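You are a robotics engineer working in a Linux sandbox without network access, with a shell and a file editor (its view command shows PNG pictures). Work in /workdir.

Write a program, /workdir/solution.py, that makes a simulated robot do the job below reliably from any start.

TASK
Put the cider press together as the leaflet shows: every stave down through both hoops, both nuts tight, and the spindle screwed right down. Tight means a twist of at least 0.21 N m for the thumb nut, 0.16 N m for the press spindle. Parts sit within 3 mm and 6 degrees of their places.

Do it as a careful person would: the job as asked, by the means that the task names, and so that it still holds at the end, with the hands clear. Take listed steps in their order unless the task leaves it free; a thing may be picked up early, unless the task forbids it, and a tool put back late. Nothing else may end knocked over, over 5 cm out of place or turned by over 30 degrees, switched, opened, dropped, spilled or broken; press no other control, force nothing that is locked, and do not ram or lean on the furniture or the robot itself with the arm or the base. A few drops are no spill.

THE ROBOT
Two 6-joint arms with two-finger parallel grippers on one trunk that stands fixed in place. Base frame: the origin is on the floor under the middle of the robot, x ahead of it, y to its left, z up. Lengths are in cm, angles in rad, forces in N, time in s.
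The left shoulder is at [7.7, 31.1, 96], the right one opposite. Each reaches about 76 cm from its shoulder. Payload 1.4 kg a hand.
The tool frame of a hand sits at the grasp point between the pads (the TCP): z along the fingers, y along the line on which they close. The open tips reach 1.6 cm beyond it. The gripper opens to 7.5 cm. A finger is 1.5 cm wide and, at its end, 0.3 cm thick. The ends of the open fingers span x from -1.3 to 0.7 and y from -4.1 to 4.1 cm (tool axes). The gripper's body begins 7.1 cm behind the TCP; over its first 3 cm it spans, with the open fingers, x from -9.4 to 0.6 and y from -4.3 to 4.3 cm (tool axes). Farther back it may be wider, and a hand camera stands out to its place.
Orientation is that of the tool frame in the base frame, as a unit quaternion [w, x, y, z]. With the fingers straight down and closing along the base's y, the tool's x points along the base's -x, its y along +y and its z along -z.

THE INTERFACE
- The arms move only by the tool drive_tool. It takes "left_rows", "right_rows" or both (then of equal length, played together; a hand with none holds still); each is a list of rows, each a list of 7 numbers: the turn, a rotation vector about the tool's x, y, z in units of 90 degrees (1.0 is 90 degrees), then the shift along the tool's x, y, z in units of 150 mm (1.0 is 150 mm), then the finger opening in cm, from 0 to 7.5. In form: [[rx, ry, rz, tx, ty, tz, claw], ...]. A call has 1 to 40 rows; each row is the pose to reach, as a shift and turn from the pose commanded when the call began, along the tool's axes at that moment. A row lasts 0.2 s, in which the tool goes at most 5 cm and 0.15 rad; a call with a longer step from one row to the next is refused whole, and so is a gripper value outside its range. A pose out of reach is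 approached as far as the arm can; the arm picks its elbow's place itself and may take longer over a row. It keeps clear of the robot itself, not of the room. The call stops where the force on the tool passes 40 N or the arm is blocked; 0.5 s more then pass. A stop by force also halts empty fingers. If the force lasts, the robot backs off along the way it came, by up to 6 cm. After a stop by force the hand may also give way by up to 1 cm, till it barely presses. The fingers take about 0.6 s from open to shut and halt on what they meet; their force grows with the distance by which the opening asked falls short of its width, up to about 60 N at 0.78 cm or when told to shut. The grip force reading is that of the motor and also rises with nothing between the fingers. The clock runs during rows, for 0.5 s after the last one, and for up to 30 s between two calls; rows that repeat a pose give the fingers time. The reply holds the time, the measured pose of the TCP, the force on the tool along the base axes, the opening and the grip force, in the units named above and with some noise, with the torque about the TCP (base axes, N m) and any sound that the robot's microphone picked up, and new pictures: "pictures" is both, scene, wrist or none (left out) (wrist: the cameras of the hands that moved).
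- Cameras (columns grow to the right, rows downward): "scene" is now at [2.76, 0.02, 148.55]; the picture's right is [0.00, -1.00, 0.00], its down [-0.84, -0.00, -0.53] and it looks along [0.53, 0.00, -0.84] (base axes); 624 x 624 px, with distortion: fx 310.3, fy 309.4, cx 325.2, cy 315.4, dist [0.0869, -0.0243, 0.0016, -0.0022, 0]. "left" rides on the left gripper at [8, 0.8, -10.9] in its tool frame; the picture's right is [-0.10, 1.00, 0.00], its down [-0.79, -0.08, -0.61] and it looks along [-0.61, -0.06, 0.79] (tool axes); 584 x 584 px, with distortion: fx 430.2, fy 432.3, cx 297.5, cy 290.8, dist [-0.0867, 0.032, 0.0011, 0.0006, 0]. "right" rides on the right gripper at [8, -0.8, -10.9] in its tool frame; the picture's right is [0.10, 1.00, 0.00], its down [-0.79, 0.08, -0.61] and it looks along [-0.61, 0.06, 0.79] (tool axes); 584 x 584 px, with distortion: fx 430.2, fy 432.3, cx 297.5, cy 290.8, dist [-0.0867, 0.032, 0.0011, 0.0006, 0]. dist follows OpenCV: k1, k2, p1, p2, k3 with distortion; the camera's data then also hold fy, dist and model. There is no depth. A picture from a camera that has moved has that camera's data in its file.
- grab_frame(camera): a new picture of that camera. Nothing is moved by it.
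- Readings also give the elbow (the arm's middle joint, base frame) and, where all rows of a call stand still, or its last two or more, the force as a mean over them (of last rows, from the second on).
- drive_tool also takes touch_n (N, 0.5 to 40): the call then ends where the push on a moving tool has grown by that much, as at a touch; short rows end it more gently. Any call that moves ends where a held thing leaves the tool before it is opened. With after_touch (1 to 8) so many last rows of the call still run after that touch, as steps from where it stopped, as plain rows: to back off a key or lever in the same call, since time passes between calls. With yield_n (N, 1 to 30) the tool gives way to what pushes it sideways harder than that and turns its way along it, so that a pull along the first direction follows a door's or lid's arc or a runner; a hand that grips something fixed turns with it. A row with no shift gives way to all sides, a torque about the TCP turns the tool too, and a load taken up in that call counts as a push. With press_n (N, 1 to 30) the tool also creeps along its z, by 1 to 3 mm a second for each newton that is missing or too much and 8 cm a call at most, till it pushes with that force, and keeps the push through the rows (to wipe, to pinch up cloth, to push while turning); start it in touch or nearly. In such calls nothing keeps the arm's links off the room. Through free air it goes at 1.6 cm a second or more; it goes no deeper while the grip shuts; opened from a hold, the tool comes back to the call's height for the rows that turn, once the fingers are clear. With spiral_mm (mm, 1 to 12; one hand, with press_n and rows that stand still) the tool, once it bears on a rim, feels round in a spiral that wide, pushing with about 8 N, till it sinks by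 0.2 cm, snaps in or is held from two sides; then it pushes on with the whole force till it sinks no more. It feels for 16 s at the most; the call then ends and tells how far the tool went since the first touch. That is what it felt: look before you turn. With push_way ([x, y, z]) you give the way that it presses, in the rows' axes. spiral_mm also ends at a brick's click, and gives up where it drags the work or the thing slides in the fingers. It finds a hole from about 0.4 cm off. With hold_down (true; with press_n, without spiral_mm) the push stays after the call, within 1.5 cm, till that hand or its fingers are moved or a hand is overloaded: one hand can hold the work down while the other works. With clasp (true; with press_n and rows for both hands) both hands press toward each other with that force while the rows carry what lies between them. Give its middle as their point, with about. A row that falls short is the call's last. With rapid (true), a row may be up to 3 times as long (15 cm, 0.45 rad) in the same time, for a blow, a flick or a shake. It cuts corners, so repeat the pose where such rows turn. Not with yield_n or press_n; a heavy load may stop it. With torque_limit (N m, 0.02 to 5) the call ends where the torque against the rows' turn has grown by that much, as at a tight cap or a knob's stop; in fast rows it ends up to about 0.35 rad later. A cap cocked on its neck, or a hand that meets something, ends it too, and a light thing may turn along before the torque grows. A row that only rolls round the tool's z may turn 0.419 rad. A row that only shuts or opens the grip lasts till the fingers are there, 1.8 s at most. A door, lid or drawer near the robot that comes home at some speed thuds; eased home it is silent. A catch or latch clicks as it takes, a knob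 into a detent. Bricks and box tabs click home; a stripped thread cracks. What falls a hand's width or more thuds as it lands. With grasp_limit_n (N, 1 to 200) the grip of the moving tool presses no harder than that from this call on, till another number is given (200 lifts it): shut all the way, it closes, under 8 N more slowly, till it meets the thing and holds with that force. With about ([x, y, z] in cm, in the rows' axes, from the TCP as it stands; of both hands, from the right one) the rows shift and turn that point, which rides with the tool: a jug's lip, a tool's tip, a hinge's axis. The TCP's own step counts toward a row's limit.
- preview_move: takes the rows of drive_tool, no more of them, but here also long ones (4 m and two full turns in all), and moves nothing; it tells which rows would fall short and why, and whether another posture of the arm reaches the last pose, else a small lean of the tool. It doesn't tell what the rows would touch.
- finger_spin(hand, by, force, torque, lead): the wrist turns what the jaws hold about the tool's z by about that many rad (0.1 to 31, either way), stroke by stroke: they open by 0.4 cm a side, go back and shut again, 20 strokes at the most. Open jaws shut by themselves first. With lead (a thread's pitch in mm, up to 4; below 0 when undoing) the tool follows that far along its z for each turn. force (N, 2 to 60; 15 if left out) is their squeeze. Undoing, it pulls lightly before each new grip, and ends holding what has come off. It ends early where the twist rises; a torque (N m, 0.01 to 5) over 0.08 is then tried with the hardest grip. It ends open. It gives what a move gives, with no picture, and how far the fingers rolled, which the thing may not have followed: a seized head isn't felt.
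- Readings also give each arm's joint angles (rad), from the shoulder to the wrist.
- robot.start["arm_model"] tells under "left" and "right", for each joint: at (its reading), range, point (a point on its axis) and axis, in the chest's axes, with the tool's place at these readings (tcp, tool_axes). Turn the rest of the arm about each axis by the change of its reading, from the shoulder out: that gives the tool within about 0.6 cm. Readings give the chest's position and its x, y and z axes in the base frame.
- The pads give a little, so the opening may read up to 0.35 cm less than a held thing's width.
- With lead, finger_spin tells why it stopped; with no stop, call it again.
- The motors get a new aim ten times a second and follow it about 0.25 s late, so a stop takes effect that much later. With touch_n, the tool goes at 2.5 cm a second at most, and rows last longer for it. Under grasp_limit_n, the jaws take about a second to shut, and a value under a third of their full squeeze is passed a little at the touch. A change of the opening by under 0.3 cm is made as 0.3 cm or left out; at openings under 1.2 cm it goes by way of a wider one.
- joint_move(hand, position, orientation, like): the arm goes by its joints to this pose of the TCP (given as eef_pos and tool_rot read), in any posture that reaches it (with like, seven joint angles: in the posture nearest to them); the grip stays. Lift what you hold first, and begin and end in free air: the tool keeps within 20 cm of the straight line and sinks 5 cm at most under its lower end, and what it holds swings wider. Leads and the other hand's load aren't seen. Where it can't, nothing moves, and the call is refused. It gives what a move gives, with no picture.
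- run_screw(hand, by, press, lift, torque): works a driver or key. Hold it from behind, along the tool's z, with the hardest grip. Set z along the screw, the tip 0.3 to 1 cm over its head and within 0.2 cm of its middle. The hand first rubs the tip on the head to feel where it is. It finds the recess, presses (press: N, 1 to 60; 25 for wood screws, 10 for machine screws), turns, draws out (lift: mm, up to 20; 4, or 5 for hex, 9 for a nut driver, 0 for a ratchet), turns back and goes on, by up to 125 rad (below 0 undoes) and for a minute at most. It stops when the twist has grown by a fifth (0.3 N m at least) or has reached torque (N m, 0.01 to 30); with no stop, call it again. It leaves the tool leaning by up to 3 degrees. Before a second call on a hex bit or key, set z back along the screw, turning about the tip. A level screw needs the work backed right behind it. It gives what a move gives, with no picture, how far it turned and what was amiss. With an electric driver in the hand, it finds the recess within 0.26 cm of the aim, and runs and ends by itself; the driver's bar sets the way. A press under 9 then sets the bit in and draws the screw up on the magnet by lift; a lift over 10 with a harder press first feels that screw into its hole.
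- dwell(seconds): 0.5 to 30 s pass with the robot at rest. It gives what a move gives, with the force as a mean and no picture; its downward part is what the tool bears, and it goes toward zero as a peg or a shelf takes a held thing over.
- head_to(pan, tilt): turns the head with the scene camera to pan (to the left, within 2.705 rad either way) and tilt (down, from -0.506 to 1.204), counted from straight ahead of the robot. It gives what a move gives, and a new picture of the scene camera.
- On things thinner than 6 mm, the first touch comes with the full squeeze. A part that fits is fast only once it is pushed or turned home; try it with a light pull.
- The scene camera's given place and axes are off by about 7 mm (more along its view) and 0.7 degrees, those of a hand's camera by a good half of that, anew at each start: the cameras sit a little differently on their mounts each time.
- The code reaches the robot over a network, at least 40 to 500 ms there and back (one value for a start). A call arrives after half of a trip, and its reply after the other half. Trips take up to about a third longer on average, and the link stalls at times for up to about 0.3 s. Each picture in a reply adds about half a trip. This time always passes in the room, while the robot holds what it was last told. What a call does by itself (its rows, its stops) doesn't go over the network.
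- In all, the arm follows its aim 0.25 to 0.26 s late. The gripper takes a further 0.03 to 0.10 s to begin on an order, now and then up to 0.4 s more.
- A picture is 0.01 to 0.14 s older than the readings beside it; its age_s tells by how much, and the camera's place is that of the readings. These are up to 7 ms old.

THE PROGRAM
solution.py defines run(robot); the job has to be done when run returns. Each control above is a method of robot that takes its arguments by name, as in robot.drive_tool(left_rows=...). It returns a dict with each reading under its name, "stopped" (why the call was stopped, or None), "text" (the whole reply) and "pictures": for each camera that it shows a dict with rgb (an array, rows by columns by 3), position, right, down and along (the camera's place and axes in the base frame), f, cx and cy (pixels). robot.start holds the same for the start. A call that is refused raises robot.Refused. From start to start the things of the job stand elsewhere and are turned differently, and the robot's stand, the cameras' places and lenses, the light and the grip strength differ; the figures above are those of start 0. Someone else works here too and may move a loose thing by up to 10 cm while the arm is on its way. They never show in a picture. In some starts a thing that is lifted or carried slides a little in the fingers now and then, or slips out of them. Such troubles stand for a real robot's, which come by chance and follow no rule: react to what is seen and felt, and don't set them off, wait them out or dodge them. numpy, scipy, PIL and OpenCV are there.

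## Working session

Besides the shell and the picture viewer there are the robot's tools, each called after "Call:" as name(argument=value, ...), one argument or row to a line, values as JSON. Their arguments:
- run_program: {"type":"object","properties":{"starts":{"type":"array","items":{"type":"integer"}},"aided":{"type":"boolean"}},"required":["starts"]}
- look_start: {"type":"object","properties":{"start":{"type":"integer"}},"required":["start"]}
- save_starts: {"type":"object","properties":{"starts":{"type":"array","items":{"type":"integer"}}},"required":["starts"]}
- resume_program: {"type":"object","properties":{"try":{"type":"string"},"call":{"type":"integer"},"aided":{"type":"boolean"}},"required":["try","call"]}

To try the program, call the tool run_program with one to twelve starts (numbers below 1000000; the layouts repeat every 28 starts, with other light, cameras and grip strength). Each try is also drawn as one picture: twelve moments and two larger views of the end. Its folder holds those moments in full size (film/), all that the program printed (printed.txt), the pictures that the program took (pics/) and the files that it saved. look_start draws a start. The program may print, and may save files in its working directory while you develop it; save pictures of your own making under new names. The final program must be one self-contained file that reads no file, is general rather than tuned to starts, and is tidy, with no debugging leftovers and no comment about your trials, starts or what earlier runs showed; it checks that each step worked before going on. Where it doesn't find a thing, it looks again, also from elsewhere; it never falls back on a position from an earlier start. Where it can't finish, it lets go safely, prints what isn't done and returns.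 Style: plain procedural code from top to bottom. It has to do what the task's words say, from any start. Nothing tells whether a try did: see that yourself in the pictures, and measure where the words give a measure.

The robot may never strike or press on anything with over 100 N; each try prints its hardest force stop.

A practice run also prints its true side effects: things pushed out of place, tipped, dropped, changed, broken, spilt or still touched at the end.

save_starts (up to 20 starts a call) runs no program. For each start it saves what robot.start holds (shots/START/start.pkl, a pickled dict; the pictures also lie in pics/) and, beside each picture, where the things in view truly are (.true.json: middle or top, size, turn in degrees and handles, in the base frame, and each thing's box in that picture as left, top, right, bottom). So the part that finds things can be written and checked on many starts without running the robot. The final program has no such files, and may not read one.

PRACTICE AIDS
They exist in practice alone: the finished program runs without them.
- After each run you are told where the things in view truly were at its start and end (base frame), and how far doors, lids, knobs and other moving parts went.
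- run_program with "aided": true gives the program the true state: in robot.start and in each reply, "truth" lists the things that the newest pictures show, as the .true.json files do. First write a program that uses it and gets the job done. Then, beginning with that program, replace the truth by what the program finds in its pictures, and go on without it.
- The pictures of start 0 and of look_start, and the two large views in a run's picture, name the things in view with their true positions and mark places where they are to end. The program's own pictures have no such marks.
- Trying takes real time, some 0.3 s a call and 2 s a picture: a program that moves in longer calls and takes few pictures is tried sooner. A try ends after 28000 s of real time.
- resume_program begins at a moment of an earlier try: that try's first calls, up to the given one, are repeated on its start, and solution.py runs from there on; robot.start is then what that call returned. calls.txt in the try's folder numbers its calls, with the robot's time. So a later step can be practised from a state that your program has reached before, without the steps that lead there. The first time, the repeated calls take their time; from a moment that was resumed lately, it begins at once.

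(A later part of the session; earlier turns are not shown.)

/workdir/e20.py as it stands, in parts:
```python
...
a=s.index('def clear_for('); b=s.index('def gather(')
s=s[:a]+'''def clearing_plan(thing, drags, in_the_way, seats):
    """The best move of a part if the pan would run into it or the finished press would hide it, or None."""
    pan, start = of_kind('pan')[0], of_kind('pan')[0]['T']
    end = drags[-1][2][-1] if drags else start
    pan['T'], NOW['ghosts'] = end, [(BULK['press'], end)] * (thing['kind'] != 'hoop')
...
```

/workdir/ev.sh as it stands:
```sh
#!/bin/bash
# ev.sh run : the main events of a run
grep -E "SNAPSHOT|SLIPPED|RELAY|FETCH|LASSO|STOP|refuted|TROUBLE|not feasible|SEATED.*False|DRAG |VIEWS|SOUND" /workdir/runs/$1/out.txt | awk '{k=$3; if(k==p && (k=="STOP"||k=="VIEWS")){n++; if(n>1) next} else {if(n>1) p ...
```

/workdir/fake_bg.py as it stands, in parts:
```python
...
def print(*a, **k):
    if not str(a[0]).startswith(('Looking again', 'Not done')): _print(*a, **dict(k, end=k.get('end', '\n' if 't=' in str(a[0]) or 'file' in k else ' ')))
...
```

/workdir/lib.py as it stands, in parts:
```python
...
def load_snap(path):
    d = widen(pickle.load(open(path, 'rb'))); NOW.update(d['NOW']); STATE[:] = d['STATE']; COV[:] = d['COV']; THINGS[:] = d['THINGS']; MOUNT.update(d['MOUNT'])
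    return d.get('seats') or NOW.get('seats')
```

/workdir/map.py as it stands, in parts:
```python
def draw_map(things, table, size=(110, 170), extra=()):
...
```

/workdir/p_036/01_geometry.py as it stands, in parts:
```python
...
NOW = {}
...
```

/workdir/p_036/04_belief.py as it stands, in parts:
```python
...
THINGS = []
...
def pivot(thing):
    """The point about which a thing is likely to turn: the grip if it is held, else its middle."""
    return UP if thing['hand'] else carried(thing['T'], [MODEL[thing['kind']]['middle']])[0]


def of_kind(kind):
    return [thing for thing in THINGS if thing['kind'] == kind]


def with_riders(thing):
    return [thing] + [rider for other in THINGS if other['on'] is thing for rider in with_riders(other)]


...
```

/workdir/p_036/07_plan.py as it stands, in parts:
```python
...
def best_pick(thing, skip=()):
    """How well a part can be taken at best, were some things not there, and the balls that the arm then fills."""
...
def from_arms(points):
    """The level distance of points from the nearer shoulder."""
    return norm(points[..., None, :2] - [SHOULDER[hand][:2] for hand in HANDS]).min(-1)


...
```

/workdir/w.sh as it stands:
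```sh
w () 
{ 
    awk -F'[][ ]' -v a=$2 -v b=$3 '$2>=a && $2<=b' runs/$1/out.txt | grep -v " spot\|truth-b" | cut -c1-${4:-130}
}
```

```bash
cd /workdir; source w.sh; w 036_start203 815 1000 150 | head -120; ./ev.sh 036_start203 | tail -30
```

```text
[815 1680] twist nut 0.27 2.88
[816 1681] twist nut 0.33 2.88
[817 1683] twist nut 0.38 2.88
[818 1685] twist nut 0.36 2.88
[820 1688]   see267 l nut:146/0.51 pan:171/0.54 hoo:760/0.63 sta:102/0.53 sta:53/0.36 sta:98/0.52 sta:2/0.00 sta:51/0.35 sta:76/0.52 sta:74/0.50 bea:3
[820 1688] gauge nut -0.03
[821 1691] twist nut 0.57 2.88
[822 1692] twist nut 0.18 2.83
[823 1694] twist nut 0.68 2.81
[825 1696]   see268 l nut:147/0.51 pan:169/0.55 hoo:743/0.64 sta:101/0.52 sta:53/0.38 sta:97/0.51 sta:2/0.46 sta:50/0.38 sta:78/0.52 sta:76/0.52 bea:3
[825 1696] gauge nut -0.04
[827 1701] SNAPSHOT tight call 827 real 3142 cpu 284
[827 1701] RELAY spindle left 0.14 [72.58 17.61 76.29] [54.90 -11.86 76.29]
[829 1716]   see269 l spi:35/0.42 blo:178/0.52 |u|=2.0
[831 1718]   see270 l spi:43/0.38 blo:171/0.28 |u|=1.4
[832 1720] at grip spindle [-0.12 -0.05 0.12 -0.00 -0.00 0.01] (-4.50 0.30 1.60)
[833 1722] width 1.51 4.64 5.94 54.20
[838 1730]   see271 l lea:156/0.22 pan:132/0.57 sta:17/0.60 sta:90/0.44 sta:11/0.38 sta:78/0.50 hoo:159/0.63 bea:139/0.74 blo:110/0.65 sle:38/0.85 nut
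[840 1732]   see272 l lea:247/0.17 pan:174/0.62 sta:71/0.67 sta:92/0.46 sta:66/0.48 sta:45/0.52 sta:72/0.54 hoo:230/0.62 bea:168/0.69 blo:106/0.64 sle
[840 1732]   VIEWS 7 spindle (left left) ()
[840 1732]   see273 l spi:60/0.69 lea:240/0.16 pan:174/0.62 sta:71/0.67 sta:92/0.46 sta:66/0.48 sta:45/0.52 sta:72/0.53 hoo:228/0.62 bea:168/0.69 blo:
[842 1743]   see274 l lea:165/0.29 pan:299/0.56 sta:30/0.56 sta:30/0.55 hoo:145/0.64 bea:95/0.75 blo:135/0.60 sle:45/0.84 nut:39/0.65 |u|=2.9
[844 1746]   see275 l lea:249/0.21 pan:101/0.68 sta:20/0.73 sta:118/0.50 sta:85/0.47 sta:60/0.48 sta:83/0.52 hoo:158/0.65 bea:9/0.60 blo:127/0.66 sle:
[844 1746]   VIEWS 8 spindle (left left) ()
[844 1746]   see276 l spi:63/0.66 lea:243/0.18 pan:102/0.68 sta:20/0.75 sta:118/0.49 sta:85/0.47 sta:60/0.49 sta:83/0.52 hoo:158/0.65 bea:9/0.60 blo:1
[846 1756]   see277 l lea:170/0.31 pan:294/0.56 sta:27/0.57 sta:26/0.53 hoo:133/0.65 bea:88/0.73 blo:136/0.63 sle:45/0.85 nut:41/0.63 |u|=2.9
[848 1759]   see278 l lea:252/0.19 pan:102/0.68 sta:21/0.76 sta:119/0.47 sta:86/0.48 sta:63/0.45 sta:83/0.53 hoo:163/0.63 bea:10/0.53 blo:127/0.68 sle
[848 1759]   VIEWS 9 spindle (left left) ()
[848 1759]   see279 l spi:64/0.69 lea:244/0.18 pan:102/0.68 sta:21/0.76 sta:119/0.47 sta:86/0.48 sta:63/0.45 sta:84/0.52 hoo:163/0.63 bea:10/0.52 blo:
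[850 1770]   see280 l lea:168/0.31 pan:291/0.57 sta:27/0.58 sta:26/0.55 hoo:133/0.66 bea:89/0.74 blo:134/0.64 sle:45/0.86 nut:41/0.65 |u|=2.5
[852 1773]   see281 l lea:250/0.20 pan:103/0.68 sta:19/0.72 sta:118/0.51 sta:86/0.48 sta:60/0.49 sta:83/0.54 hoo:157/0.66 bea:8/0.45 blo:127/0.69 sle:
[852 1773]   VIEWS 10 spindle (left left) ()
[852 1773]   see282 l spi:64/0.69 lea:243/0.19 pan:103/0.68 sta:19/0.73 sta:118/0.52 sta:86/0.48 sta:60/0.49 sta:83/0.54 hoo:158/0.66 bea:8/0.39 blo:1
[854 1784]   see283 l lea:166/0.30 pan:288/0.57 sta:29/0.55 sta:29/0.54 hoo:142/0.65 bea:102/0.68 blo:133/0.65 sle:45/0.85 nut:41/0.66 |u|=2.3
[856 1787]   see284 l lea:252/0.18 pan:102/0.68 sta:23/0.70 sta:118/0.47 sta:85/0.46 sta:59/0.47 sta:83/0.51 hoo:159/0.61 bea:9/0.53 blo:127/0.70 sle:
[856 1787]   VIEWS 11 spindle (left left) ()
[856 1787]   see285 l spi:63/0.68 lea:245/0.18 pan:103/0.68 sta:23/0.70 sta:119/0.47 sta:85/0.46 sta:59/0.46 sta:83/0.52 hoo:159/0.62 bea:9/0.53 blo:1
[858 1796]   see286 l lea:252/0.15 pan:102/0.68 sta:19/0.65 sta:118/0.48 sta:86/0.45 sta:59/0.48 sta:83/0.51 hoo:154/0.64 bea:8/0.16 blo:127/0.71 sle:
[860 1799]   see287 l lea:168/0.31 pan:298/0.57 sta:29/0.55 sta:29/0.57 hoo:139/0.62 bea:79/0.62 blo:138/0.66 sle:45/0.84 nut:41/0.60 |u|=2.3
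[860 1799]   VIEWS 12 spindle (left left) ()
[860 1799]   see288 l spi:72/0.78 lea:164/0.32 pan:298/0.57 sta:29/0.54 sta:29/0.57 hoo:139/0.63 bea:79/0.62 blo:138/0.69 sle:45/0.84 nut:41/0.60 |u|=
[862 1809]   see289 l lea:249/0.19 pan:103/0.68 sta:16/0.69 sta:118/0.51 sta:87/0.48 sta:57/0.46 sta:84/0.54 hoo:158/0.62 bea:8/0.63 blo:128/0.71 sle:
[864 1812]   see290 l lea:166/0.31 pan:297/0.56 sta:30/0.57 sta:29/0.60 hoo:141/0.58 bea:88/0.75 blo:135/0.67 sle:45/0.85 nut:40/0.63 |u|=1.7
[864 1812]   VIEWS 13 spindle (left left) ()
[864 1812]   see291 l spi:72/0.76 lea:162/0.31 pan:297/0.56 sta:30/0.57 sta:29/0.60 hoo:140/0.58 bea:88/0.75 blo:135/0.70 sle:45/0.85 nut:40/0.63 |u|=
[866 1822]   see292 l lea:251/0.19 pan:102/0.69 sta:17/0.67 sta:118/0.50 sta:87/0.49 sta:57/0.46 sta:84/0.52 hoo:159/0.63 bea:8/0.60 blo:128/0.72 sle:
[868 1825]   see293 l lea:168/0.31 pan:280/0.57 sta:24/0.63 sta:23/0.58 hoo:123/0.66 bea:94/0.66 blo:129/0.68 sle:45/0.84 nut:40/0.60 |u|=1.8
[868 1825]   VIEWS 14 spindle (left left) ()
[868 1825]   see294 l spi:72/0.77 lea:164/0.31 pan:280/0.57 sta:24/0.62 sta:23/0.57 hoo:123/0.65 bea:94/0.67 blo:129/0.71 sle:45/0.84 nut:40/0.58 |u|=
[870 1835]   see295 l lea:259/0.12 pan:203/0.57 sta:24/0.68 sta:23/0.50 sta:68/0.46 hoo:219/0.59 bea:119/0.71 blo:120/0.65 sle:31/0.85 nut:33/0.50 |u|
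[872 1837]   see296 l lea:173/0.32 pan:293/0.56 sta:26/0.60 sta:26/0.59 hoo:129/0.62 bea:81/0.75 blo:135/0.67 sle:45/0.85 nut:42/0.65 |u|=2.7
[872 1837]   VIEWS 15 spindle (left left) ()
[872 1837]   see297 l spi:72/0.76 lea:169/0.33 pan:293/0.56 sta:26/0.60 sta:26/0.59 hoo:129/0.62 bea:82/0.74 blo:135/0.70 sle:45/0.85 nut:42/0.65 |u|=
[872 1837] TROUBLE Traceback (most recent call last):
[873 1845] SNAPSHOT pan call 873 real 3346 cpu 370
[873 1845] SNAPSHOT hoop call 873 real 3346 cpu 370
[873 1845] slots (-9 -9 -9 -9 -9 -9 -9 -9 -9 -9)
[873 1845] SNAPSHOT stave call 873 real 3347 cpu 370
[873 1845] SNAPSHOT plunger call 873 real 3347 cpu 370
[873 1845] SNAPSHOT sleeve call 873 real 3347 cpu 370
[873 1845] SNAPSHOT beam call 873 real 3347 cpu 370
[873 1845] SNAPSHOT nut call 873 real 3347 cpu 370
[873 1845] SNAPSHOT tight call 873 real 3347 cpu 370
[875 1854]   see298 l lea:169/0.32 pan:288/0.57 sta:27/0.56 sta:25/0.56 hoo:134/0.66 bea:95/0.68 blo:133/0.68 sle:45/0.84 nut:40/0.61 |u|=1.0
[877 1857]   see299 l lea:249/0.19 pan:104/0.68 sta:10/0.62 sta:116/0.51 sta:88/0.48 sta:52/0.47 sta:85/0.52 hoo:165/0.62 bea:8/0.35 blo:128/0.73 sle:
[877 1857]   VIEWS 16 spindle (left left) ()
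[877 1857]   see300 l spi:64/0.71 lea:241/0.19 pan:104/0.68 sta:10/0.62 sta:117/0.52 sta:88/0.48 sta:52/0.47 sta:85/0.52 hoo:165/0.62 bea:8/0.34 blo:1
[879 1868]   see301 l lea:165/0.30 pan:286/0.57 sta:29/0.57 sta:29/0.56 hoo:138/0.65 bea:94/0.71 blo:132/0.68 sle:45/0.83 nut:41/0.66 |u|=2.3
[881 1871]   see302 l lea:252/0.18 pan:103/0.68 sta:26/0.64 sta:118/0.49 sta:85/0.47 sta:58/0.51 sta:83/0.54 hoo:164/0.63 bea:8/0.58 blo:129/0.71 sle:
[881 1871]   VIEWS 17 spindle (left left) ()
[881 1871]   see303 l spi:63/0.71 lea:246/0.18 pan:103/0.68 sta:26/0.64 sta:119/0.49 sta:85/0.47 sta:58/0.50 sta:83/0.54 hoo:167/0.63 bea:8/0.51 blo:1
[883 1881]   see304 l lea:247/0.15 pan:101/0.69 sta:4/0.41 sta:114/0.52 sta:89/0.46 sta:57/0.49 sta:85/0.52 hoo:164/0.59 bea:8/0.51 blo:124/0.72 sle:2
[885 1884]   see305 l lea:170/0.32 pan:294/0.56 sta:26/0.57 sta:25/0.59 hoo:127/0.66 bea:80/0.75 blo:137/0.68 sle:45/0.85 nut:39/0.64 |u|=1.8
[885 1884]   VIEWS 18 spindle (left left) ()
[885 1884]   see306 l spi:71/0.78 lea:166/0.33 pan:294/0.56 sta:26/0.58 sta:25/0.59 hoo:127/0.66 bea:81/0.75 blo:137/0.71 sle:45/0.85 nut:38/0.64 |u|=
[887 1895]   see307 l lea:248/0.19 pan:101/0.68 sta:18/0.73 sta:118/0.51 sta:87/0.47 sta:61/0.48 sta:84/0.55 hoo:161/0.62 bea:8/0.62 blo:130/0.71 sle:
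[889 1897]   see308 l lea:167/0.32 pan:287/0.57 sta:28/0.58 sta:26/0.58 hoo:134/0.65 bea:90/0.74 blo:133/0.68 sle:45/0.85 nut:41/0.65 |u|=1.8
[889 1897]   VIEWS 19 spindle (left left) ()
[889 1897]   see309 l spi:72/0.79 lea:164/0.32 pan:287/0.57 sta:28/0.58 sta:26/0.58 hoo:134/0.65 bea:90/0.74 blo:133/0.72 sle:45/0.85 nut:41/0.65 |u|=
[891 1907]   see310 l lea:260/0.12 pan:200/0.56 sta:24/0.68 sta:24/0.48 sta:72/0.46 hoo:219/0.58 bea:125/0.71 blo:120/0.66 sle:31/0.85 nut:36/0.49 |u|
[893 1909]   see311 l lea:166/0.30 pan:286/0.56 sta:27/0.58 sta:26/0.54 hoo:131/0.66 bea:96/0.72 blo:133/0.68 sle:45/0.84 nut:39/0.64 |u|=2.7
[893 1909]   VIEWS 20 spindle (left left) ()
[893 1909]   see312 l spi:71/0.71 lea:164/0.31 pan:286/0.56 sta:27/0.58 sta:26/0.54 hoo:131/0.67 bea:96/0.72 blo:133/0.71 sle:45/0.84 nut:39/0.64 |u|=
[895 1919]   see313 l lea:164/0.29 pan:300/0.57 sta:31/0.57 sta:30/0.56 hoo:155/0.61 bea:81/0.63 blo:138/0.67 sle:45/0.84 nut:39/0.60 |u|=2.3
[897 1921]   see314 l lea:252/0.19 pan:102/0.68 sta:18/0.71 sta:118/0.51 sta:86/0.47 sta:55/0.46 sta:83/0.52 hoo:162/0.64 bea:8/0.57 blo:127/0.73 sle:
[897 1921]   VIEWS 21 spindle (left left) ()
[897 1921]   see315 l spi:64/0.68 lea:244/0.19 pan:102/0.69 sta:18/0.71 sta:118/0.51 sta:86/0.47 sta:55/0.45 sta:83/0.52 hoo:162/0.64 bea:8/0.56 blo:1
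[899 1932]   see316 l lea:171/0.31 pan:282/0.58 sta:23/0.61 sta:24/0.61 hoo:124/0.67 bea:94/0.71 blo:131/0.69 sle:45/0.85 nut:43/0.61 |u|=1.8
[901 1935]   see317 l lea:248/0.17 pan:101/0.68 sta:18/0.72 sta:118/0.51 sta:86/0.50 sta:62/0.48 sta:83/0.52 hoo:163/0.60 bea:7/0.67 blo:127/0.73 sle:
[901 1935]   VIEWS 22 spindle (left left) ()
[901 1935]   see318 l spi:64/0.74 lea:240/0.17 pan:101/0.68 sta:18/0.72 sta:118/0.51 sta:86/0.50 sta:62/0.49 sta:83/0.52 hoo:163/0.60 bea:7/0.67 blo:1
[903 1945]   see319 l lea:260/0.13 pan:190/0.56 sta:20/0.64 sta:19/0.55 sta:64/0.45 hoo:207/0.58 bea:119/0.71 blo:113/0.68 sle:31/0.83 nut:41/0.52 |u|
[905 1947]   see320 l lea:161/0.28 pan:297/0.55 sta:31/0.59 sta:31/0.56 hoo:144/0.63 bea:91/0.74 blo:134/0.69 sle:45/0.86 nut:38/0.62 |u|=1.0
[905 1947]   VIEWS 23 spindle (left left) ()
[905 1947]   see321 l spi:72/0.77 lea:157/0.29 pan:296/0.55 sta:31/0.59 sta:31/0.56 hoo:144/0.63 bea:91/0.74 blo:134/0.71 sle:45/0.86 nut:38/0.63 |u|=
[907 1956]   see322 l lea:162/0.29 pan:296/0.56 sta:30/0.57 sta:29/0.59 hoo:140/0.66 bea:89/0.74 blo:135/0.69 sle:45/0.84 nut:38/0.64 |u|=0.7
[909 1959]   see323 l lea:248/0.18 pan:102/0.69 sta:14/0.72 sta:116/0.51 sta:87/0.49 sta:58/0.46 sta:83/0.52 hoo:155/0.60 bea:8/0.67 blo:130/0.73 sle:
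[909 1959]   VIEWS 24 spindle (left left) ()
[909 1959]   see324 l spi:64/0.68 lea:241/0.18 pan:102/0.69 sta:14/0.72 sta:116/0.51 sta:87/0.48 sta:58/0.46 sta:83/0.51 hoo:155/0.60 bea:8/0.66 blo:1
[909 1959] TROUBLE Traceback (most recent call last):
[910 1968] SNAPSHOT pan call 910 real 3519 cpu 450
[910 1968] SNAPSHOT hoop call 910 real 3519 cpu 450
[910 1968] slots (-9 -9 -9 -9 -9 -9 -9 -9 -9 -9)
[910 1968] SNAPSHOT stave call 910 real 3520 cpu 451
[910 1968] SNAPSHOT plunger call 910 real 3520 cpu 451
[910 1968] SNAPSHOT sleeve call 910 real 3520 cpu 451
[910 1968] SNAPSHOT beam call 910 real 3520 cpu 451
[910 1968] SNAPSHOT nut call 910 real 3520 cpu 451
[910 1968] SNAPSHOT tight call 910 real 3520 cpu 451
[912 1976]   see325 l lea:160/0.27 pan:284/0.57 sta:30/0.56 sta:29/0.60 hoo:143/0.63 bea:99/0.73 blo:132/0.69 sle:45/0.82 nut:37/0.62 |u|=1.2
[914 1979]   see326 l lea:255/0.19 pan:103/0.68 sta:27/0.63 sta:120/0.49 sta:85/0.48 sta:56/0.44 sta:82/0.51 hoo:162/0.64 bea:8/0.66 blo:129/0.72 sle:
[914 1979]   VIEWS 25 spindle (left left) ()
[914 1979]   see327 l spi:63/0.62 lea:247/0.18 pan:103/0.68 sta:27/0.64 sta:120/0.49 sta:85/0.48 sta:55/0.44 sta:82/0.51 hoo:162/0.63 bea:8/0.65 blo:1
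[916 1989]   see328 l lea:252/0.16 pan:103/0.69 sta:13/0.68 sta:117/0.49 sta:87/0.47 sta:54/0.50 sta:85/0.54 hoo:152/0.62 bea:8/0.51 blo:130/0.72 sle:
[918 1991]   see329 l lea:173/0.32 pan:290/0.56 sta:26/0.59 sta:25/0.54 hoo:124/0.63 bea:83/0.75 blo:135/0.68 sle:45/0.83 nut:43/0.63 |u|=1.9
[918 1991]   VIEWS 26 spindle (left left) ()
[918 1991]   see330 l spi:72/0.70 lea:170/0.32 pan:290/0.56 sta:26/0.59 sta:25/0.55 hoo:124/0.63 bea:83/0.75 blo:135/0.71 sle:45/0.83 nut:43/0.63 |u|=
[920 2002]   see331 l lea:249/0.18 pan:103/0.68 sta:20/0.72 sta:118/0.52 sta:86/0.49 sta:60/0.49 sta:83/0.54 hoo:163/0.64 bea:8/0.63 blo:130/0.72 sle:
[922 2005]   see332 l lea:169/0.31 pan:292/0.56 sta:27/0.58 sta:26/0.52 hoo:133/0.68 bea:96/0.72 blo:135/0.69 sle:45/0.85 nut:41/0.64 |u|=1.8
[922 2005]   VIEWS 27 spindle (left left) ()
[910 1968] SNAPSHOT tight call 910 real 3520 cpu 451
[914 1979]   VIEWS 25 spindle (left left) ()
[918 1991]   VIEWS 26 spindle (left left) ()
   ... 7 more
[946 2082] TROUBLE Traceback (most recent call last):
[947 2091] SNAPSHOT pan call 947 real 3697 cpu 529
[947 2091] SNAPSHOT hoop call 947 real 3697 cpu 529
[947 2091] SNAPSHOT stave call 947 real 3697 cpu 530
[947 2091] SNAPSHOT plunger call 947 real 3697 cpu 530
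[947 2091] SNAPSHOT sleeve call 947 real 3697 cpu 530
[947 2091] SNAPSHOT beam call 947 real 3697 cpu 530
[947 2091] SNAPSHOT nut call 947 real 3697 cpu 530
[947 2091] SNAPSHOT tight call 947 real 3697 cpu 530
[951 2102]   VIEWS 34 spindle (left left) ()
[955 2115]   VIEWS 35 spindle (left left) ()
   ... 7 more
[983 2206] TROUBLE Traceback (most recent call last):
[984 2215] SNAPSHOT pan call 984 real 3877 cpu 610
[984 2215] SNAPSHOT hoop call 984 real 3877 cpu 610
[984 2215] SNAPSHOT stave call 984 real 3878 cpu 611
[984 2215] SNAPSHOT plunger call 984 real 3878 cpu 611
[984 2215] SNAPSHOT sleeve call 984 real 3878 cpu 611
[984 2215] SNAPSHOT beam call 984 real 3878 cpu 611
[984 2215] SNAPSHOT nut call 984 real 3878 cpu 611
[984 2215] SNAPSHOT tight call 984 real 3878 cpu 611
[988 2228]   VIEWS 43 spindle (left left) ()
[992 2240]   VIEWS 44 spindle (left left) ()
   ... 7 more
[1020 2328] TROUBLE Traceback (most recent call last):
[1021 2337] SNAPSHOT end call 1021 real 4030 cpu 690
```

```bash
cd /workdir; source w.sh; w 036_start315 805 1000 150 | head -100; cat t58.py; cat t55.py; cat map.py
```

```text
[805 1555] twist nut 0.17 2.84
[806 1556] twist nut 0.21 2.83
[807 1558] twist nut 0.69 2.84
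[809 1560]   see252 l nut:73/0.40 sta:30/0.54 sta:55/0.50 bea:95/0.34 plu:9/0.42 |u|=1.1
[809 1560] gauge nut -0.06
[810 1562] twist nut 0.73 2.84
[812 1563]   see253 l nut:72/0.43 sta:39/0.56 sta:62/0.45 bea:92/0.31 plu:12/0.30 |u|=1.4
[812 1563] gauge nut -0.06
[814 1566] SNAPSHOT tight call 814 real 2855 cpu 241
[814 1566] RELAY spindle left 0.20 [72.22 22.16 76.29] [51.73 -14.21 76.29]
[816 1577]   see254 l spi:30/0.38 blo:274/0.46 |u|=2.2
[818 1578]   see255 l spi:34/0.24 blo:248/0.44 |u|=2.2
[818 1578]   see256 l spi:34/0.30 blo:248/0.43 |u|=2.3
[818 1578]   see257 l spi:34/0.24 blo:248/0.44 |u|=2.2
[821 1584]   see258 l lea:261/0.57 pan:167/0.58 sta:93/0.41 sta:46/0.45 sta:69/0.60 sta:64/0.43 sta:71/0.42 hoo:223/0.53 bea:180/0.61 blo:108/0.67 sle
[823 1586]   see259 l lea:260/0.50 pan:330/0.54 sta:34/0.58 sta:29/0.49 sta:42/0.46 sta:59/0.31 hoo:242/0.49 bea:96/0.76 blo:130/0.61 sle:38/0.77 nut:
[823 1586]   VIEWS 3 spindle (left left) ()
[823 1586]   see260 l spi:52/0.68 lea:258/0.51 pan:330/0.54 sta:34/0.58 sta:29/0.48 sta:42/0.46 sta:59/0.31 hoo:248/0.49 bea:97/0.75 blo:130/0.66 sle:
[825 1608]   see261 l lea:264/0.57 pan:169/0.58 sta:95/0.41 sta:58/0.46 sta:107/0.55 sta:66/0.37 sta:73/0.45 hoo:229/0.52 bea:179/0.61 plu:43/0.31 blo
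[827 1609]   see262 l lea:173/0.58 pan:117/0.54 sta:15/0.15 sta:87/0.43 sta:77/0.46 hoo:175/0.52 bea:158/0.63 blo:114/0.69 sle:38/0.78 nut:103/0.44 |u
[827 1609]   VIEWS 4 spindle (left left) ()
[827 1609]   see263 l spi:83/0.56 lea:174/0.59 pan:117/0.54 sta:14/0.17 sta:87/0.43 sta:77/0.46 hoo:175/0.52 bea:158/0.64 blo:114/0.73 sle:38/0.79 nut
[829 1630]   see264 l lea:247/0.53 pan:274/0.53 sta:96/0.55 sta:30/0.55 sta:38/0.43 sta:45/0.38 hoo:285/0.51 bea:143/0.65 blo:118/0.62 sle:45/0.71 nut
[831 1632]   see265 l lea:180/0.57 pan:117/0.54 sta:20/0.15 sta:88/0.42 sta:79/0.46 hoo:179/0.52 bea:165/0.64 blo:114/0.69 sle:27/0.73 nut:102/0.43 |u
[831 1632]   VIEWS 5 spindle (left left) ()
[831 1632]   see266 l spi:84/0.53 lea:180/0.58 pan:117/0.54 sta:20/0.15 sta:88/0.42 sta:79/0.46 hoo:180/0.53 bea:165/0.65 blo:114/0.73 sle:27/0.73 nut
[833 1650]   see267 l lea:255/0.49 pan:343/0.54 sta:42/0.57 sta:39/0.51 sta:42/0.47 sta:13/0.41 sta:58/0.31 hoo:271/0.48 bea:88/0.75 blo:133/0.62 sle:
[835 1653]   see268 l lea:177/0.58 pan:124/0.54 sta:6/0.68 sta:21/0.29 sta:89/0.41 sta:77/0.43 hoo:191/0.51 bea:173/0.67 plu:2/0.17 blo:113/0.69 sle:2
[835 1653]   VIEWS 6 spindle (left left) ()
[835 1653]   see269 l spi:82/0.56 lea:177/0.58 pan:124/0.54 sta:6/0.68 sta:21/0.28 sta:89/0.41 sta:77/0.43 hoo:191/0.51 bea:173/0.67 plu:2/0.18 blo:11
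[837 1673]   see270 l lea:177/0.57 pan:124/0.54 sta:10/0.56 sta:22/0.29 sta:89/0.41 sta:77/0.42 hoo:192/0.48 bea:172/0.68 blo:113/0.69 sle:27/0.75 nut
[839 1676]   see271 l lea:251/0.50 pan:342/0.54 sta:42/0.55 sta:39/0.50 sta:42/0.48 sta:14/0.38 sta:59/0.33 hoo:271/0.47 bea:86/0.75 blo:132/0.62 sle:
[839 1676]   VIEWS 7 spindle (left left) ()
[839 1676]   see272 l spi:56/0.66 lea:250/0.50 pan:342/0.54 sta:42/0.55 sta:39/0.50 sta:42/0.48 sta:14/0.38 sta:59/0.33 hoo:271/0.47 bea:86/0.75 blo:1
[841 1698]   see273 l lea:173/0.58 pan:129/0.53 sta:6/0.62 sta:23/0.19 sta:90/0.41 sta:78/0.44 hoo:189/0.50 bea:165/0.67 blo:114/0.69 sle:27/0.80 nut:
[843 1700]   see274 l lea:242/0.54 pan:278/0.53 sta:100/0.54 sta:30/0.54 sta:38/0.43 sta:45/0.39 hoo:287/0.50 bea:147/0.65 blo:118/0.63 sle:45/0.71 nu
[843 1700]   VIEWS 8 spindle (left left) ()
[843 1700]   see275 l spi:69/0.71 lea:232/0.56 pan:278/0.53 sta:100/0.54 sta:30/0.54 sta:38/0.43 sta:45/0.38 hoo:287/0.50 bea:148/0.65 blo:118/0.67 sl
[845 1721]   see276 l lea:177/0.57 pan:120/0.54 sta:21/0.19 sta:88/0.43 sta:76/0.45 hoo:181/0.51 bea:166/0.66 blo:114/0.68 sle:27/0.78 nut:100/0.44 |u
[847 1723]   see277 l lea:247/0.54 pan:270/0.53 sta:112/0.55 sta:32/0.55 sta:38/0.44 sta:45/0.31 hoo:290/0.53 bea:152/0.67 plu:1/0.82 blo:117/0.62 sle
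[847 1723]   VIEWS 9 spindle (left left) ()
[847 1723]   see278 l spi:69/0.72 lea:238/0.56 pan:270/0.53 sta:112/0.55 sta:32/0.56 sta:38/0.45 sta:45/0.31 hoo:290/0.52 bea:152/0.67 plu:1/0.81 blo:
[849 1745]   see279 l lea:177/0.58 pan:122/0.53 sta:19/0.21 sta:89/0.42 sta:76/0.44 hoo:184/0.50 bea:167/0.68 blo:113/0.69 sle:27/0.76 nut:99/0.44 |u|
[851 1747]   see280 l lea:246/0.54 pan:274/0.53 sta:95/0.57 sta:30/0.54 sta:39/0.44 sta:45/0.38 hoo:283/0.50 bea:146/0.66 blo:117/0.63 sle:45/0.71 nut
[851 1747]   VIEWS 10 spindle (left left) ()
[851 1747]   see281 l spi:69/0.73 lea:236/0.56 pan:274/0.53 sta:95/0.57 sta:30/0.53 sta:39/0.44 sta:45/0.38 hoo:284/0.50 bea:146/0.66 blo:117/0.67 sle
[853 1768]   see282 l lea:245/0.55 pan:266/0.53 sta:105/0.57 sta:33/0.50 sta:39/0.43 sta:45/0.33 hoo:283/0.52 bea:153/0.67 blo:117/0.62 sle:45/0.71 nu
[855 1770]   see283 l lea:181/0.57 pan:117/0.55 sta:19/0.19 sta:89/0.41 sta:76/0.44 hoo:185/0.51 bea:171/0.68 blo:113/0.69 sle:27/0.78 nut:98/0.44 |u|
[855 1770]   VIEWS 11 spindle (left left) ()
[855 1770]   see284 l spi:82/0.58 lea:181/0.58 pan:117/0.55 sta:19/0.18 sta:89/0.40 sta:76/0.44 hoo:185/0.51 bea:171/0.69 blo:113/0.73 sle:27/0.78 nut
[855 1770] TROUBLE Traceback (most recent call last):
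[856 1778] SNAPSHOT pan call 856 real 3188 cpu 408
[856 1778] SNAPSHOT hoop call 856 real 3188 cpu 408
[856 1778] slots (-9 -9 -9 -9 -9 -9 -9 -9 -9 -9)
[856 1778] SNAPSHOT stave call 856 real 3189 cpu 408
[856 1778] SNAPSHOT plunger call 856 real 3189 cpu 408
[856 1778] SNAPSHOT sleeve call 856 real 3189 cpu 408
[856 1778] SNAPSHOT beam call 856 real 3189 cpu 408
[856 1778] SNAPSHOT nut call 856 real 3189 cpu 408
[856 1778] SNAPSHOT tight call 856 real 3189 cpu 408
[858 1799]   see285 l lea:172/0.58 pan:128/0.54 sta:19/0.43 sta:25/0.23 sta:90/0.41 sta:79/0.41 hoo:193/0.49 bea:167/0.68 blo:113/0.68 sle:27/0.78 nut
[860 1802]   see286 l lea:252/0.50 pan:339/0.54 sta:41/0.57 sta:38/0.49 sta:42/0.46 sta:8/0.58 sta:59/0.33 hoo:259/0.47 bea:87/0.72 blo:132/0.62 sle:3
[860 1802]   VIEWS 12 spindle (left left) ()
[860 1802]   see287 l spi:56/0.69 lea:249/0.50 pan:339/0.54 sta:41/0.57 sta:39/0.48 sta:42/0.46 sta:8/0.58 sta:59/0.33 hoo:259/0.47 bea:87/0.72 blo:13
[862 1823]   see288 l lea:180/0.57 pan:114/0.54 sta:14/0.18 sta:88/0.42 sta:75/0.45 hoo:179/0.50 bea:165/0.68 blo:115/0.68 sle:38/0.78 nut:101/0.44 |u
[864 1825]   see289 l lea:265/0.57 pan:170/0.58 sta:95/0.39 sta:57/0.48 sta:94/0.58 sta:67/0.43 sta:72/0.47 hoo:229/0.52 bea:181/0.63 plu:38/0.27 blo:
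[864 1825]   VIEWS 13 spindle (left left) ()
[864 1825]   see290 l spi:82/0.65 lea:259/0.58 pan:170/0.58 sta:95/0.39 sta:57/0.48 sta:94/0.58 sta:67/0.43 sta:72/0.47 hoo:229/0.52 bea:182/0.62 plu:
[866 1845]   see291 l lea:172/0.60 pan:122/0.53 sta:20/0.17 sta:88/0.41 sta:79/0.46 hoo:177/0.50 bea:161/0.67 blo:113/0.69 sle:27/0.76 nut:102/0.44 |u
[868 1848]   see292 l lea:248/0.49 pan:341/0.53 sta:42/0.55 sta:37/0.48 sta:42/0.44 sta:17/0.30 sta:59/0.33 hoo:266/0.47 bea:87/0.74 blo:132/0.61 sle:
[868 1848]   VIEWS 14 spindle (left left) ()
[868 1848]   see293 l spi:55/0.72 lea:245/0.50 pan:341/0.53 sta:42/0.55 sta:37/0.48 sta:42/0.45 sta:17/0.30 sta:59/0.33 hoo:266/0.48 bea:87/0.74 blo:1
[870 1869]   see294 l lea:175/0.59 pan:112/0.55 sta:12/0.28 sta:87/0.45 sta:77/0.45 hoo:173/0.48 bea:158/0.67 blo:115/0.68 sle:38/0.78 nut:102/0.44 |u
[872 1870]   see295 l lea:265/0.57 pan:166/0.57 sta:95/0.38 sta:58/0.51 sta:85/0.63 sta:67/0.43 sta:72/0.48 hoo:226/0.52 bea:172/0.64 plu:36/0.25 blo:
[872 1870]   VIEWS 15 spindle (left left) ()
[872 1870]   see296 l spi:81/0.65 lea:259/0.58 pan:167/0.57 sta:95/0.38 sta:58/0.51 sta:85/0.63 sta:67/0.43 sta:72/0.48 hoo:226/0.52 bea:172/0.64 plu:
[874 1890]   see297 l lea:169/0.60 pan:121/0.54 sta:16/0.20 sta:90/0.44 sta:79/0.46 hoo:181/0.49 bea:159/0.68 blo:114/0.69 sle:38/0.80 nut:103/0.45 |u
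[876 1892]   see298 l lea:247/0.55 pan:275/0.53 sta:93/0.56 sta:29/0.47 sta:38/0.45 sta:50/0.38 hoo:285/0.52 bea:140/0.67 blo:117/0.62 sle:46/0.73 nut
[876 1892]   VIEWS 16 spindle (left left) ()
[876 1892]   see299 l spi:66/0.78 lea:238/0.57 pan:275/0.53 sta:93/0.56 sta:29/0.47 sta:38/0.45 sta:50/0.38 hoo:285/0.52 bea:140/0.67 blo:117/0.67 sle
[878 1913]   see300 l lea:180/0.57 pan:119/0.53 sta:20/0.18 sta:88/0.40 sta:77/0.44 hoo:180/0.50 bea:168/0.68 blo:114/0.68 sle:27/0.75 nut:99/0.47 |u|
[880 1915]   see301 l lea:246/0.54 pan:272/0.54 sta:95/0.58 sta:29/0.57 sta:38/0.42 sta:45/0.38 hoo:283/0.52 bea:143/0.66 blo:118/0.63 sle:45/0.71 nut
[880 1915]   VIEWS 17 spindle (left left) ()
[880 1915]   see302 l spi:66/0.81 lea:236/0.56 pan:272/0.54 sta:95/0.58 sta:30/0.55 sta:38/0.42 sta:45/0.38 hoo:284/0.52 bea:143/0.66 blo:118/0.67 sle
[882 1936]   see303 l lea:175/0.57 pan:125/0.53 sta:20/0.20 sta:89/0.41 sta:77/0.44 hoo:181/0.51 bea:164/0.68 blo:113/0.69 sle:38/0.80 nut:100/0.44 |u
[884 1938]   see304 l lea:246/0.54 pan:276/0.53 sta:95/0.58 sta:29/0.57 sta:38/0.45 sta:45/0.38 hoo:286/0.52 bea:143/0.68 blo:119/0.63 sle:45/0.72 nut
[884 1938]   VIEWS 18 spindle (left left) ()
[884 1938]   see305 l spi:67/0.78 lea:236/0.57 pan:276/0.53 sta:95/0.58 sta:29/0.57 sta:38/0.45 sta:45/0.38 hoo:286/0.52 bea:143/0.68 blo:118/0.67 sle
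[886 1958]   see306 l lea:177/0.58 pan:119/0.55 sta:19/0.21 sta:89/0.42 sta:77/0.45 hoo:181/0.52 bea:166/0.68 blo:113/0.68 sle:27/0.79 nut:100/0.43 |u
[888 1960]   see307 l lea:266/0.57 pan:168/0.58 sta:95/0.42 sta:56/0.47 sta:95/0.59 sta:67/0.39 sta:72/0.42 hoo:230/0.52 bea:177/0.63 plu:38/0.28 blo:
[888 1960]   VIEWS 19 spindle (left left) ()
[888 1960]   see308 l spi:80/0.66 lea:260/0.58 pan:168/0.58 sta:95/0.42 sta:56/0.47 sta:95/0.59 sta:67/0.39 sta:72/0.43 hoo:230/0.52 bea:177/0.63 plu:
[890 1979]   see309 l lea:169/0.60 pan:120/0.54 sta:20/0.16 sta:88/0.43 sta:79/0.46 hoo:178/0.51 bea:158/0.68 blo:114/0.68 sle:38/0.78 nut:103/0.44 |u
[892 1981]   see310 l lea:246/0.55 pan:278/0.52 sta:94/0.57 sta:28/0.48 sta:38/0.43 sta:56/0.39 hoo:280/0.52 bea:137/0.68 blo:119/0.62 sle:45/0.71 nut
[892 1981]   VIEWS 20 spindle (left left) ()
[892 1981]   see311 l spi:66/0.80 lea:236/0.57 pan:278/0.52 sta:93/0.57 sta:28/0.48 sta:38/0.43 sta:56/0.39 hoo:280/0.52 bea:137/0.68 blo:119/0.66 sle
[892 1981] TROUBLE Traceback (most recent call last):
[893 1989] SNAPSHOT pan call 893 real 3509 cpu 582
[893 1989] SNAPSHOT hoop call 893 real 3509 cpu 582
[893 1989] slots (-9 -9 -9 -9 -9 -9 -9 -9 -9 -9)
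exec(open('/workdir/lib.py').read())
import time
for run,tag in (('035_start203','survey'),('035_start203','pan'),('035_start203','tight'),('035_start144','survey'),('035_start144','pan'),('035_start144','nut'),('035_start200','survey'),('035_start200','tight'),('034_start186','survey'),('034_start186','tight'),('035_start210','survey'),('033_start154','survey')):
    seats=load_snap(f'/workdir/runs/{run}/snap_{tag}.pkl')
    sp=of_kind('spindle')[0]; sp['tries']=0; t=time.time()
    opts=pick_options(sp,sp['T'],ANY_GRIPS); print(run,tag,'%.1fs'%(time.time()-t),'best %.2f'%best_pick(sp)[0],'w/o loose %.2f'%best_pick(sp,[t for t in THINGS if t is not sp and (t['kind'] in MASS or t['kind']=='pan')])[0])
    for hand,grip,across,w in opts:
        g=grip[w.argmax()]; T=sp['T']@g; H=inv(g); H2=pose(rot(H[1, 2] * np.cross(EY, H[:3, 2])), UP) @ shifted(H, -UP)
        print('    ',hand,len(w),'worth %.2f'%w.max(),'across',across[w.argmax()],'at',carried(g,[[0,0,1]])[0],'tilt %.0f skew %.2f -> %.2f'%(np.degrees(np.arccos(-T[2,2])),H[1,2],H2[1,2]),'gap %.2f'%clearance(hand,T,across[w.argmax()]+JAW_GAP,obstacles()))
exec(open('/workdir/lib.py').read())
ims=[]
for run,tag in (('035_start203','survey'),('035_start203','tight'),('035_start144','survey'),('035_start144','nut'),('035_start210','tight')):
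    seats=load_snap(f'/workdir/runs/{run}/snap_{tag}.pkl')
    sp=of_kind('spindle')[0]; bl=of_kind('block')[0]
    print(run,tag,'spindle',sp['T'][:3,3],sp['T'][:3,2],'on',sp['on'] and sp['on']['kind'],'block',bl['T'][:3,3],'arms',from_arms(pivot(sp)),'best',best_pick(sp)[0],'no block',best_pick(sp,[bl])[0],'alone',best_pick(sp,[t for t in THINGS if t is not sp])[0])
    im=draw_map(THINGS,NOW['table']); ims.append(cv2.resize(im,None,fx=1.5,fy=1.5))
ims.append(ims[0]*0)
cv2.imwrite('/workdir/v/a.png',np.vstack([np.hstack(ims[i:i+2]) for i in range(0,6,2)]))
def draw_map(things, table, size=(110, 170), extra=()):
    S = 3.; im = np.full((int(size[0] * S), int(size[1] * S), 3), 255, np.uint8)
    def px(P): return np.c_[(size[1] / 2 - P[:, 1]) * S, (size[0] - 5 - P[:, 0]) * S].astype(np.int32)
    T, half = table; cv2.fillConvexPoly(im, px(carried(T, np.array([[-1, -1, 0], [1, -1, 0], [1, 1, 0], [-1, 1, 0]]) * np.r_[half, 0])), (215, 240, 215))
    for h in HANDS:
        for r in (55, 70): cv2.circle(im, tuple(px(SHOULDER[h][None])[0].tolist()), int(r * S), (190, 190, 190), 1)
    col = dict(pan=(60, 60, 230), rack=(40, 80, 130), stave=(120, 200, 255), hoop=(160, 160, 160), beam=(0, 0, 140), plunger=(0, 150, 220), block=(40, 80, 130), spindle=(200, 0, 200), sleeve=(0, 0, 0), nut=(0, 200, 200), leaflet=(240, 200, 150))
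    for kind, T in [(t['kind'], t['T']) for t in things if not t['lost'] and not t['hand']]:
        for c, paint in zip(MODEL[kind]['corners'], MODEL[kind]['paint']):
            cv2.fillConvexPoly(im, cv2.convexHull(px(carried(T, c))), (255, 255, 255) if kind == 'pan' and paint == STEEL else col[kind])
    for kind, T in extra: cv2.polylines(im, [cv2.convexHull(px(carried(T, MODEL[kind]['points'])))], True, col[kind])
    return im
```

```bash
cd /workdir; cat ov.py; OMP_NUM_THREADS=1 python ov.py 036_start203 0.9 269 270 273
```

```text
# ov.py run scale n... : overlays side by side -> v/a.png
import cv2, numpy as np, sys
ims = []
for n in sys.argv[3:]:
    im = cv2.imread(f'/workdir/runs/{sys.argv[1]}/o/{int(n):03d}.jpg')
    for part in np.split(im, round(im.shape[1] / im.shape[0]), 1):
        s = int(1168 * float(sys.argv[2])); part = cv2.resize(part, (s, s), interpolation=cv2.INTER_AREA); cv2.putText(part, n, (5, 25), 0, .8, (0, 0, 255), 2); ims.append(part)
c = min(len(ims), max(1, 1700 // s)); ims += [ims[0] * 0] * (-len(ims) % c)
cv2.imwrite('/workdir/v/a.png', np.vstack([np.hstack(ims[i:i + c]) for i in range(0, len(ims), c)]))
```

View /workdir/v/a.png

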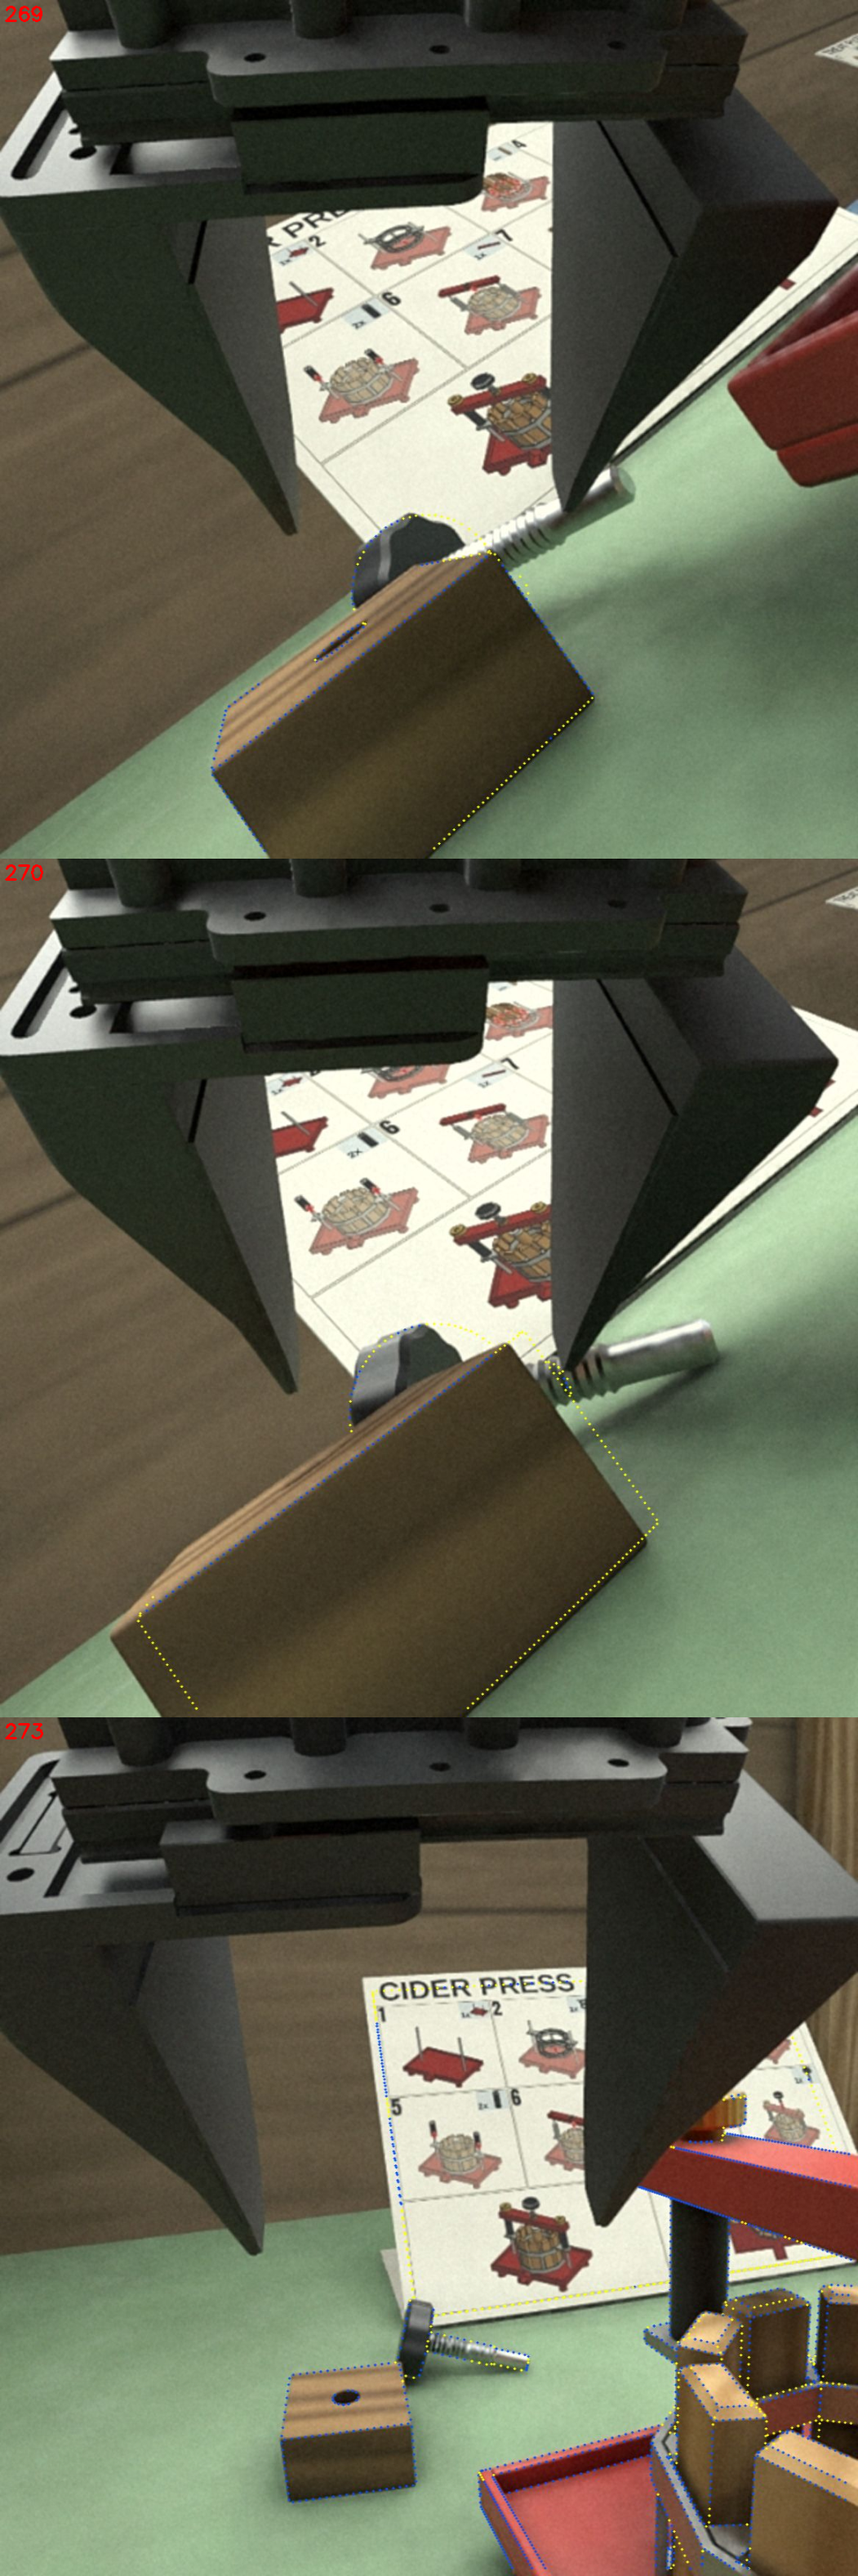

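```bash
cd /workdir; cat > t60.py <<'E'
exec(open('/workdir/lib.py').read())
ims=[]
for run,tag in (('036_start203','survey'),('036_start203','end'),('036_start315','survey'),('036_start315','end'),('035_start203','survey'),('035_start203','end')):
    seats=load_snap(f'/workdir/runs/{run}/snap_{tag}.pkl')
    sp=of_kind('spindle')[0]; bl=of_kind('block')[0]; sp['tries']=0
    pr=with_riders(of_kind('pan')[0]); lf=of_kind('leaflet')
    print(run,tag,'spindle',sp['T'][:3,3].round(1),sp['T'][:3,2].round(2),'block',bl['T'][:2,3].round(1),'arms %.1f'%from_arms(pivot(sp)),'best %.2f'%best_pick(sp)[0],'no block %.2f'%best_pick(sp,[bl])[0],'no press %.2f'%best_pick(sp,pr)[0],'no leaflet %.2f'%best_pick(sp,lf)[0],'alone %.2f'%best_pick(sp,[t for t in THINGS if t is not sp])[0], sp['checked'])
    im=draw_map(THINGS,NOW['table']); ims.append(cv2.resize(im[20:220,100:400],None,fx=2.2,fy=2.2))
cv2.imwrite('/workdir/v/a.png',np.vstack([np.hstack(ims[i:i+2]) for i in range(0,6,2)]))
E
OMP_NUM_THREADS=1 python t60.py; grep -n "spot spindle\|clear spindle" runs/036_start203/out.txt | head -20 | cut -c1-170
```

```text
036_start203 survey spindle [72.40 17.50 76.30] [0.99 -0.11 0.00] block [75.20 20.50] arms 73.6 best -0.00 no block 0.34 no press -0.00 no leaflet -0.00 alone 0.35 True
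036_start203 end spindle [79.50 8.50 74.50] [0.30 0.92 0.26] block [74.90 20.40] arms 77.0 best -0.00 no block -0.00 no press -0.00 no leaflet -0.00 alone -0.00 True
036_start315 survey spindle [72.50 21.60 76.30] [0.76 -0.65 0.00] block [73.10 21.50] arms 72.1 best -0.00 no block 0.30 no press 0.09 no leaflet -0.00 alone 0.30 True
036_start315 end spindle [71.70 13.70 75.70] [0.84 0.54 0.08] block [73.00 21.40] arms 72.0 best -0.00 no block 0.09 no press 0.28 no leaflet -0.00 alone 0.29 True
035_start203 survey spindle [74.50 13.60 76.30] [0.86 0.51 0.00] block [75.00 20.40] arms 74.9 best 0.23 no block 0.24 no press 0.26 no leaflet 0.24 alone 0.26 True
035_start203 end spindle [73.20 13.10 76.20] [0.86 0.51 0.00] block [74.80 20.60] arms 73.7 best 0.08 no block 0.21 no press 0.26 no leaflet 0.06 alone 0.26 True
72:[7 14]     spot spindle [79.39 18.61 76.30] yaw 11 tilt 90 0.24 0.18  -0.58 
73:[7 14]     spot spindle [77.96 18.31 76.30] yaw 50 tilt 90 0.37 0.33  -1.52 
74:[7 14]     spot spindle [82.94 14.69 76.30] yaw -120 tilt 90 0.28 0.24  1.20 
75:[7 14]     spot spindle [77.08 16.88 76.30] yaw 84 tilt 90 0.42 0.46  -0.36 
76:[7 14]     spot spindle [49.82 -35.00 76.30] yaw -40 tilt 90 0.05 0.31  3.00 
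77:[7 14]     spot spindle [67.67 -33.35 76.30] yaw -22 tilt 90 -0.03 0.28  1.99 
78:[7 14]     spot spindle [77.98 14.21 76.30] yaw 139 tilt 90 0.26 0.28  -0.43 
79:[7 14]     spot spindle [79.37 18.37 76.30] yaw -30 tilt 90 0.12 0.12  -0.04 
80:[7 14]     spot spindle [75.90 18.90 76.30] yaw 10 tilt 90 0.12 0.12  -1.52 
81:[7 14]     spot spindle [81.42 16.83 76.30] yaw -81 tilt 90 0.32 0.15  -1.30 
82:[7 14]     spot spindle [75.65 20.43 78.60] yaw 82 tilt 0 -0.57 0.10  -0.57 
114:[39 63] clear spindle True 0 0
969:[840 1732]     spot spindle [80.85 12.18 75.63] yaw 163 tilt 73 0.46 0.37  2.13 
970:[840 1732]     spot spindle [80.23 12.98 76.29] yaw 137 tilt 90 0.11 0.19  2.64 
971:[840 1732]     spot spindle [83.57 14.54 76.31] yaw -90 tilt 90 0.28 0.11  1.87 
972:[840 1732]     spot spindle [80.61 12.05 75.57] yaw 155 tilt 73 0.41 0.27  2.51 
973:[840 1732]     spot spindle [84.03 13.75 75.60] yaw -99 tilt 73 0.23 0.12  1.84 
974:[840 1732]     spot spindle [85.12 11.44 76.29] yaw 178 tilt 90 0.10 0.15  2.70 
975:[840 1732]     spot spindle [79.86 17.27 75.59] yaw 12 tilt 73 0.04 0.06  0.33 
976:[840 1732]     spot spindle [83.55 13.75 76.29] yaw -133 tilt 90 0.05 0.08  2.51 
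```

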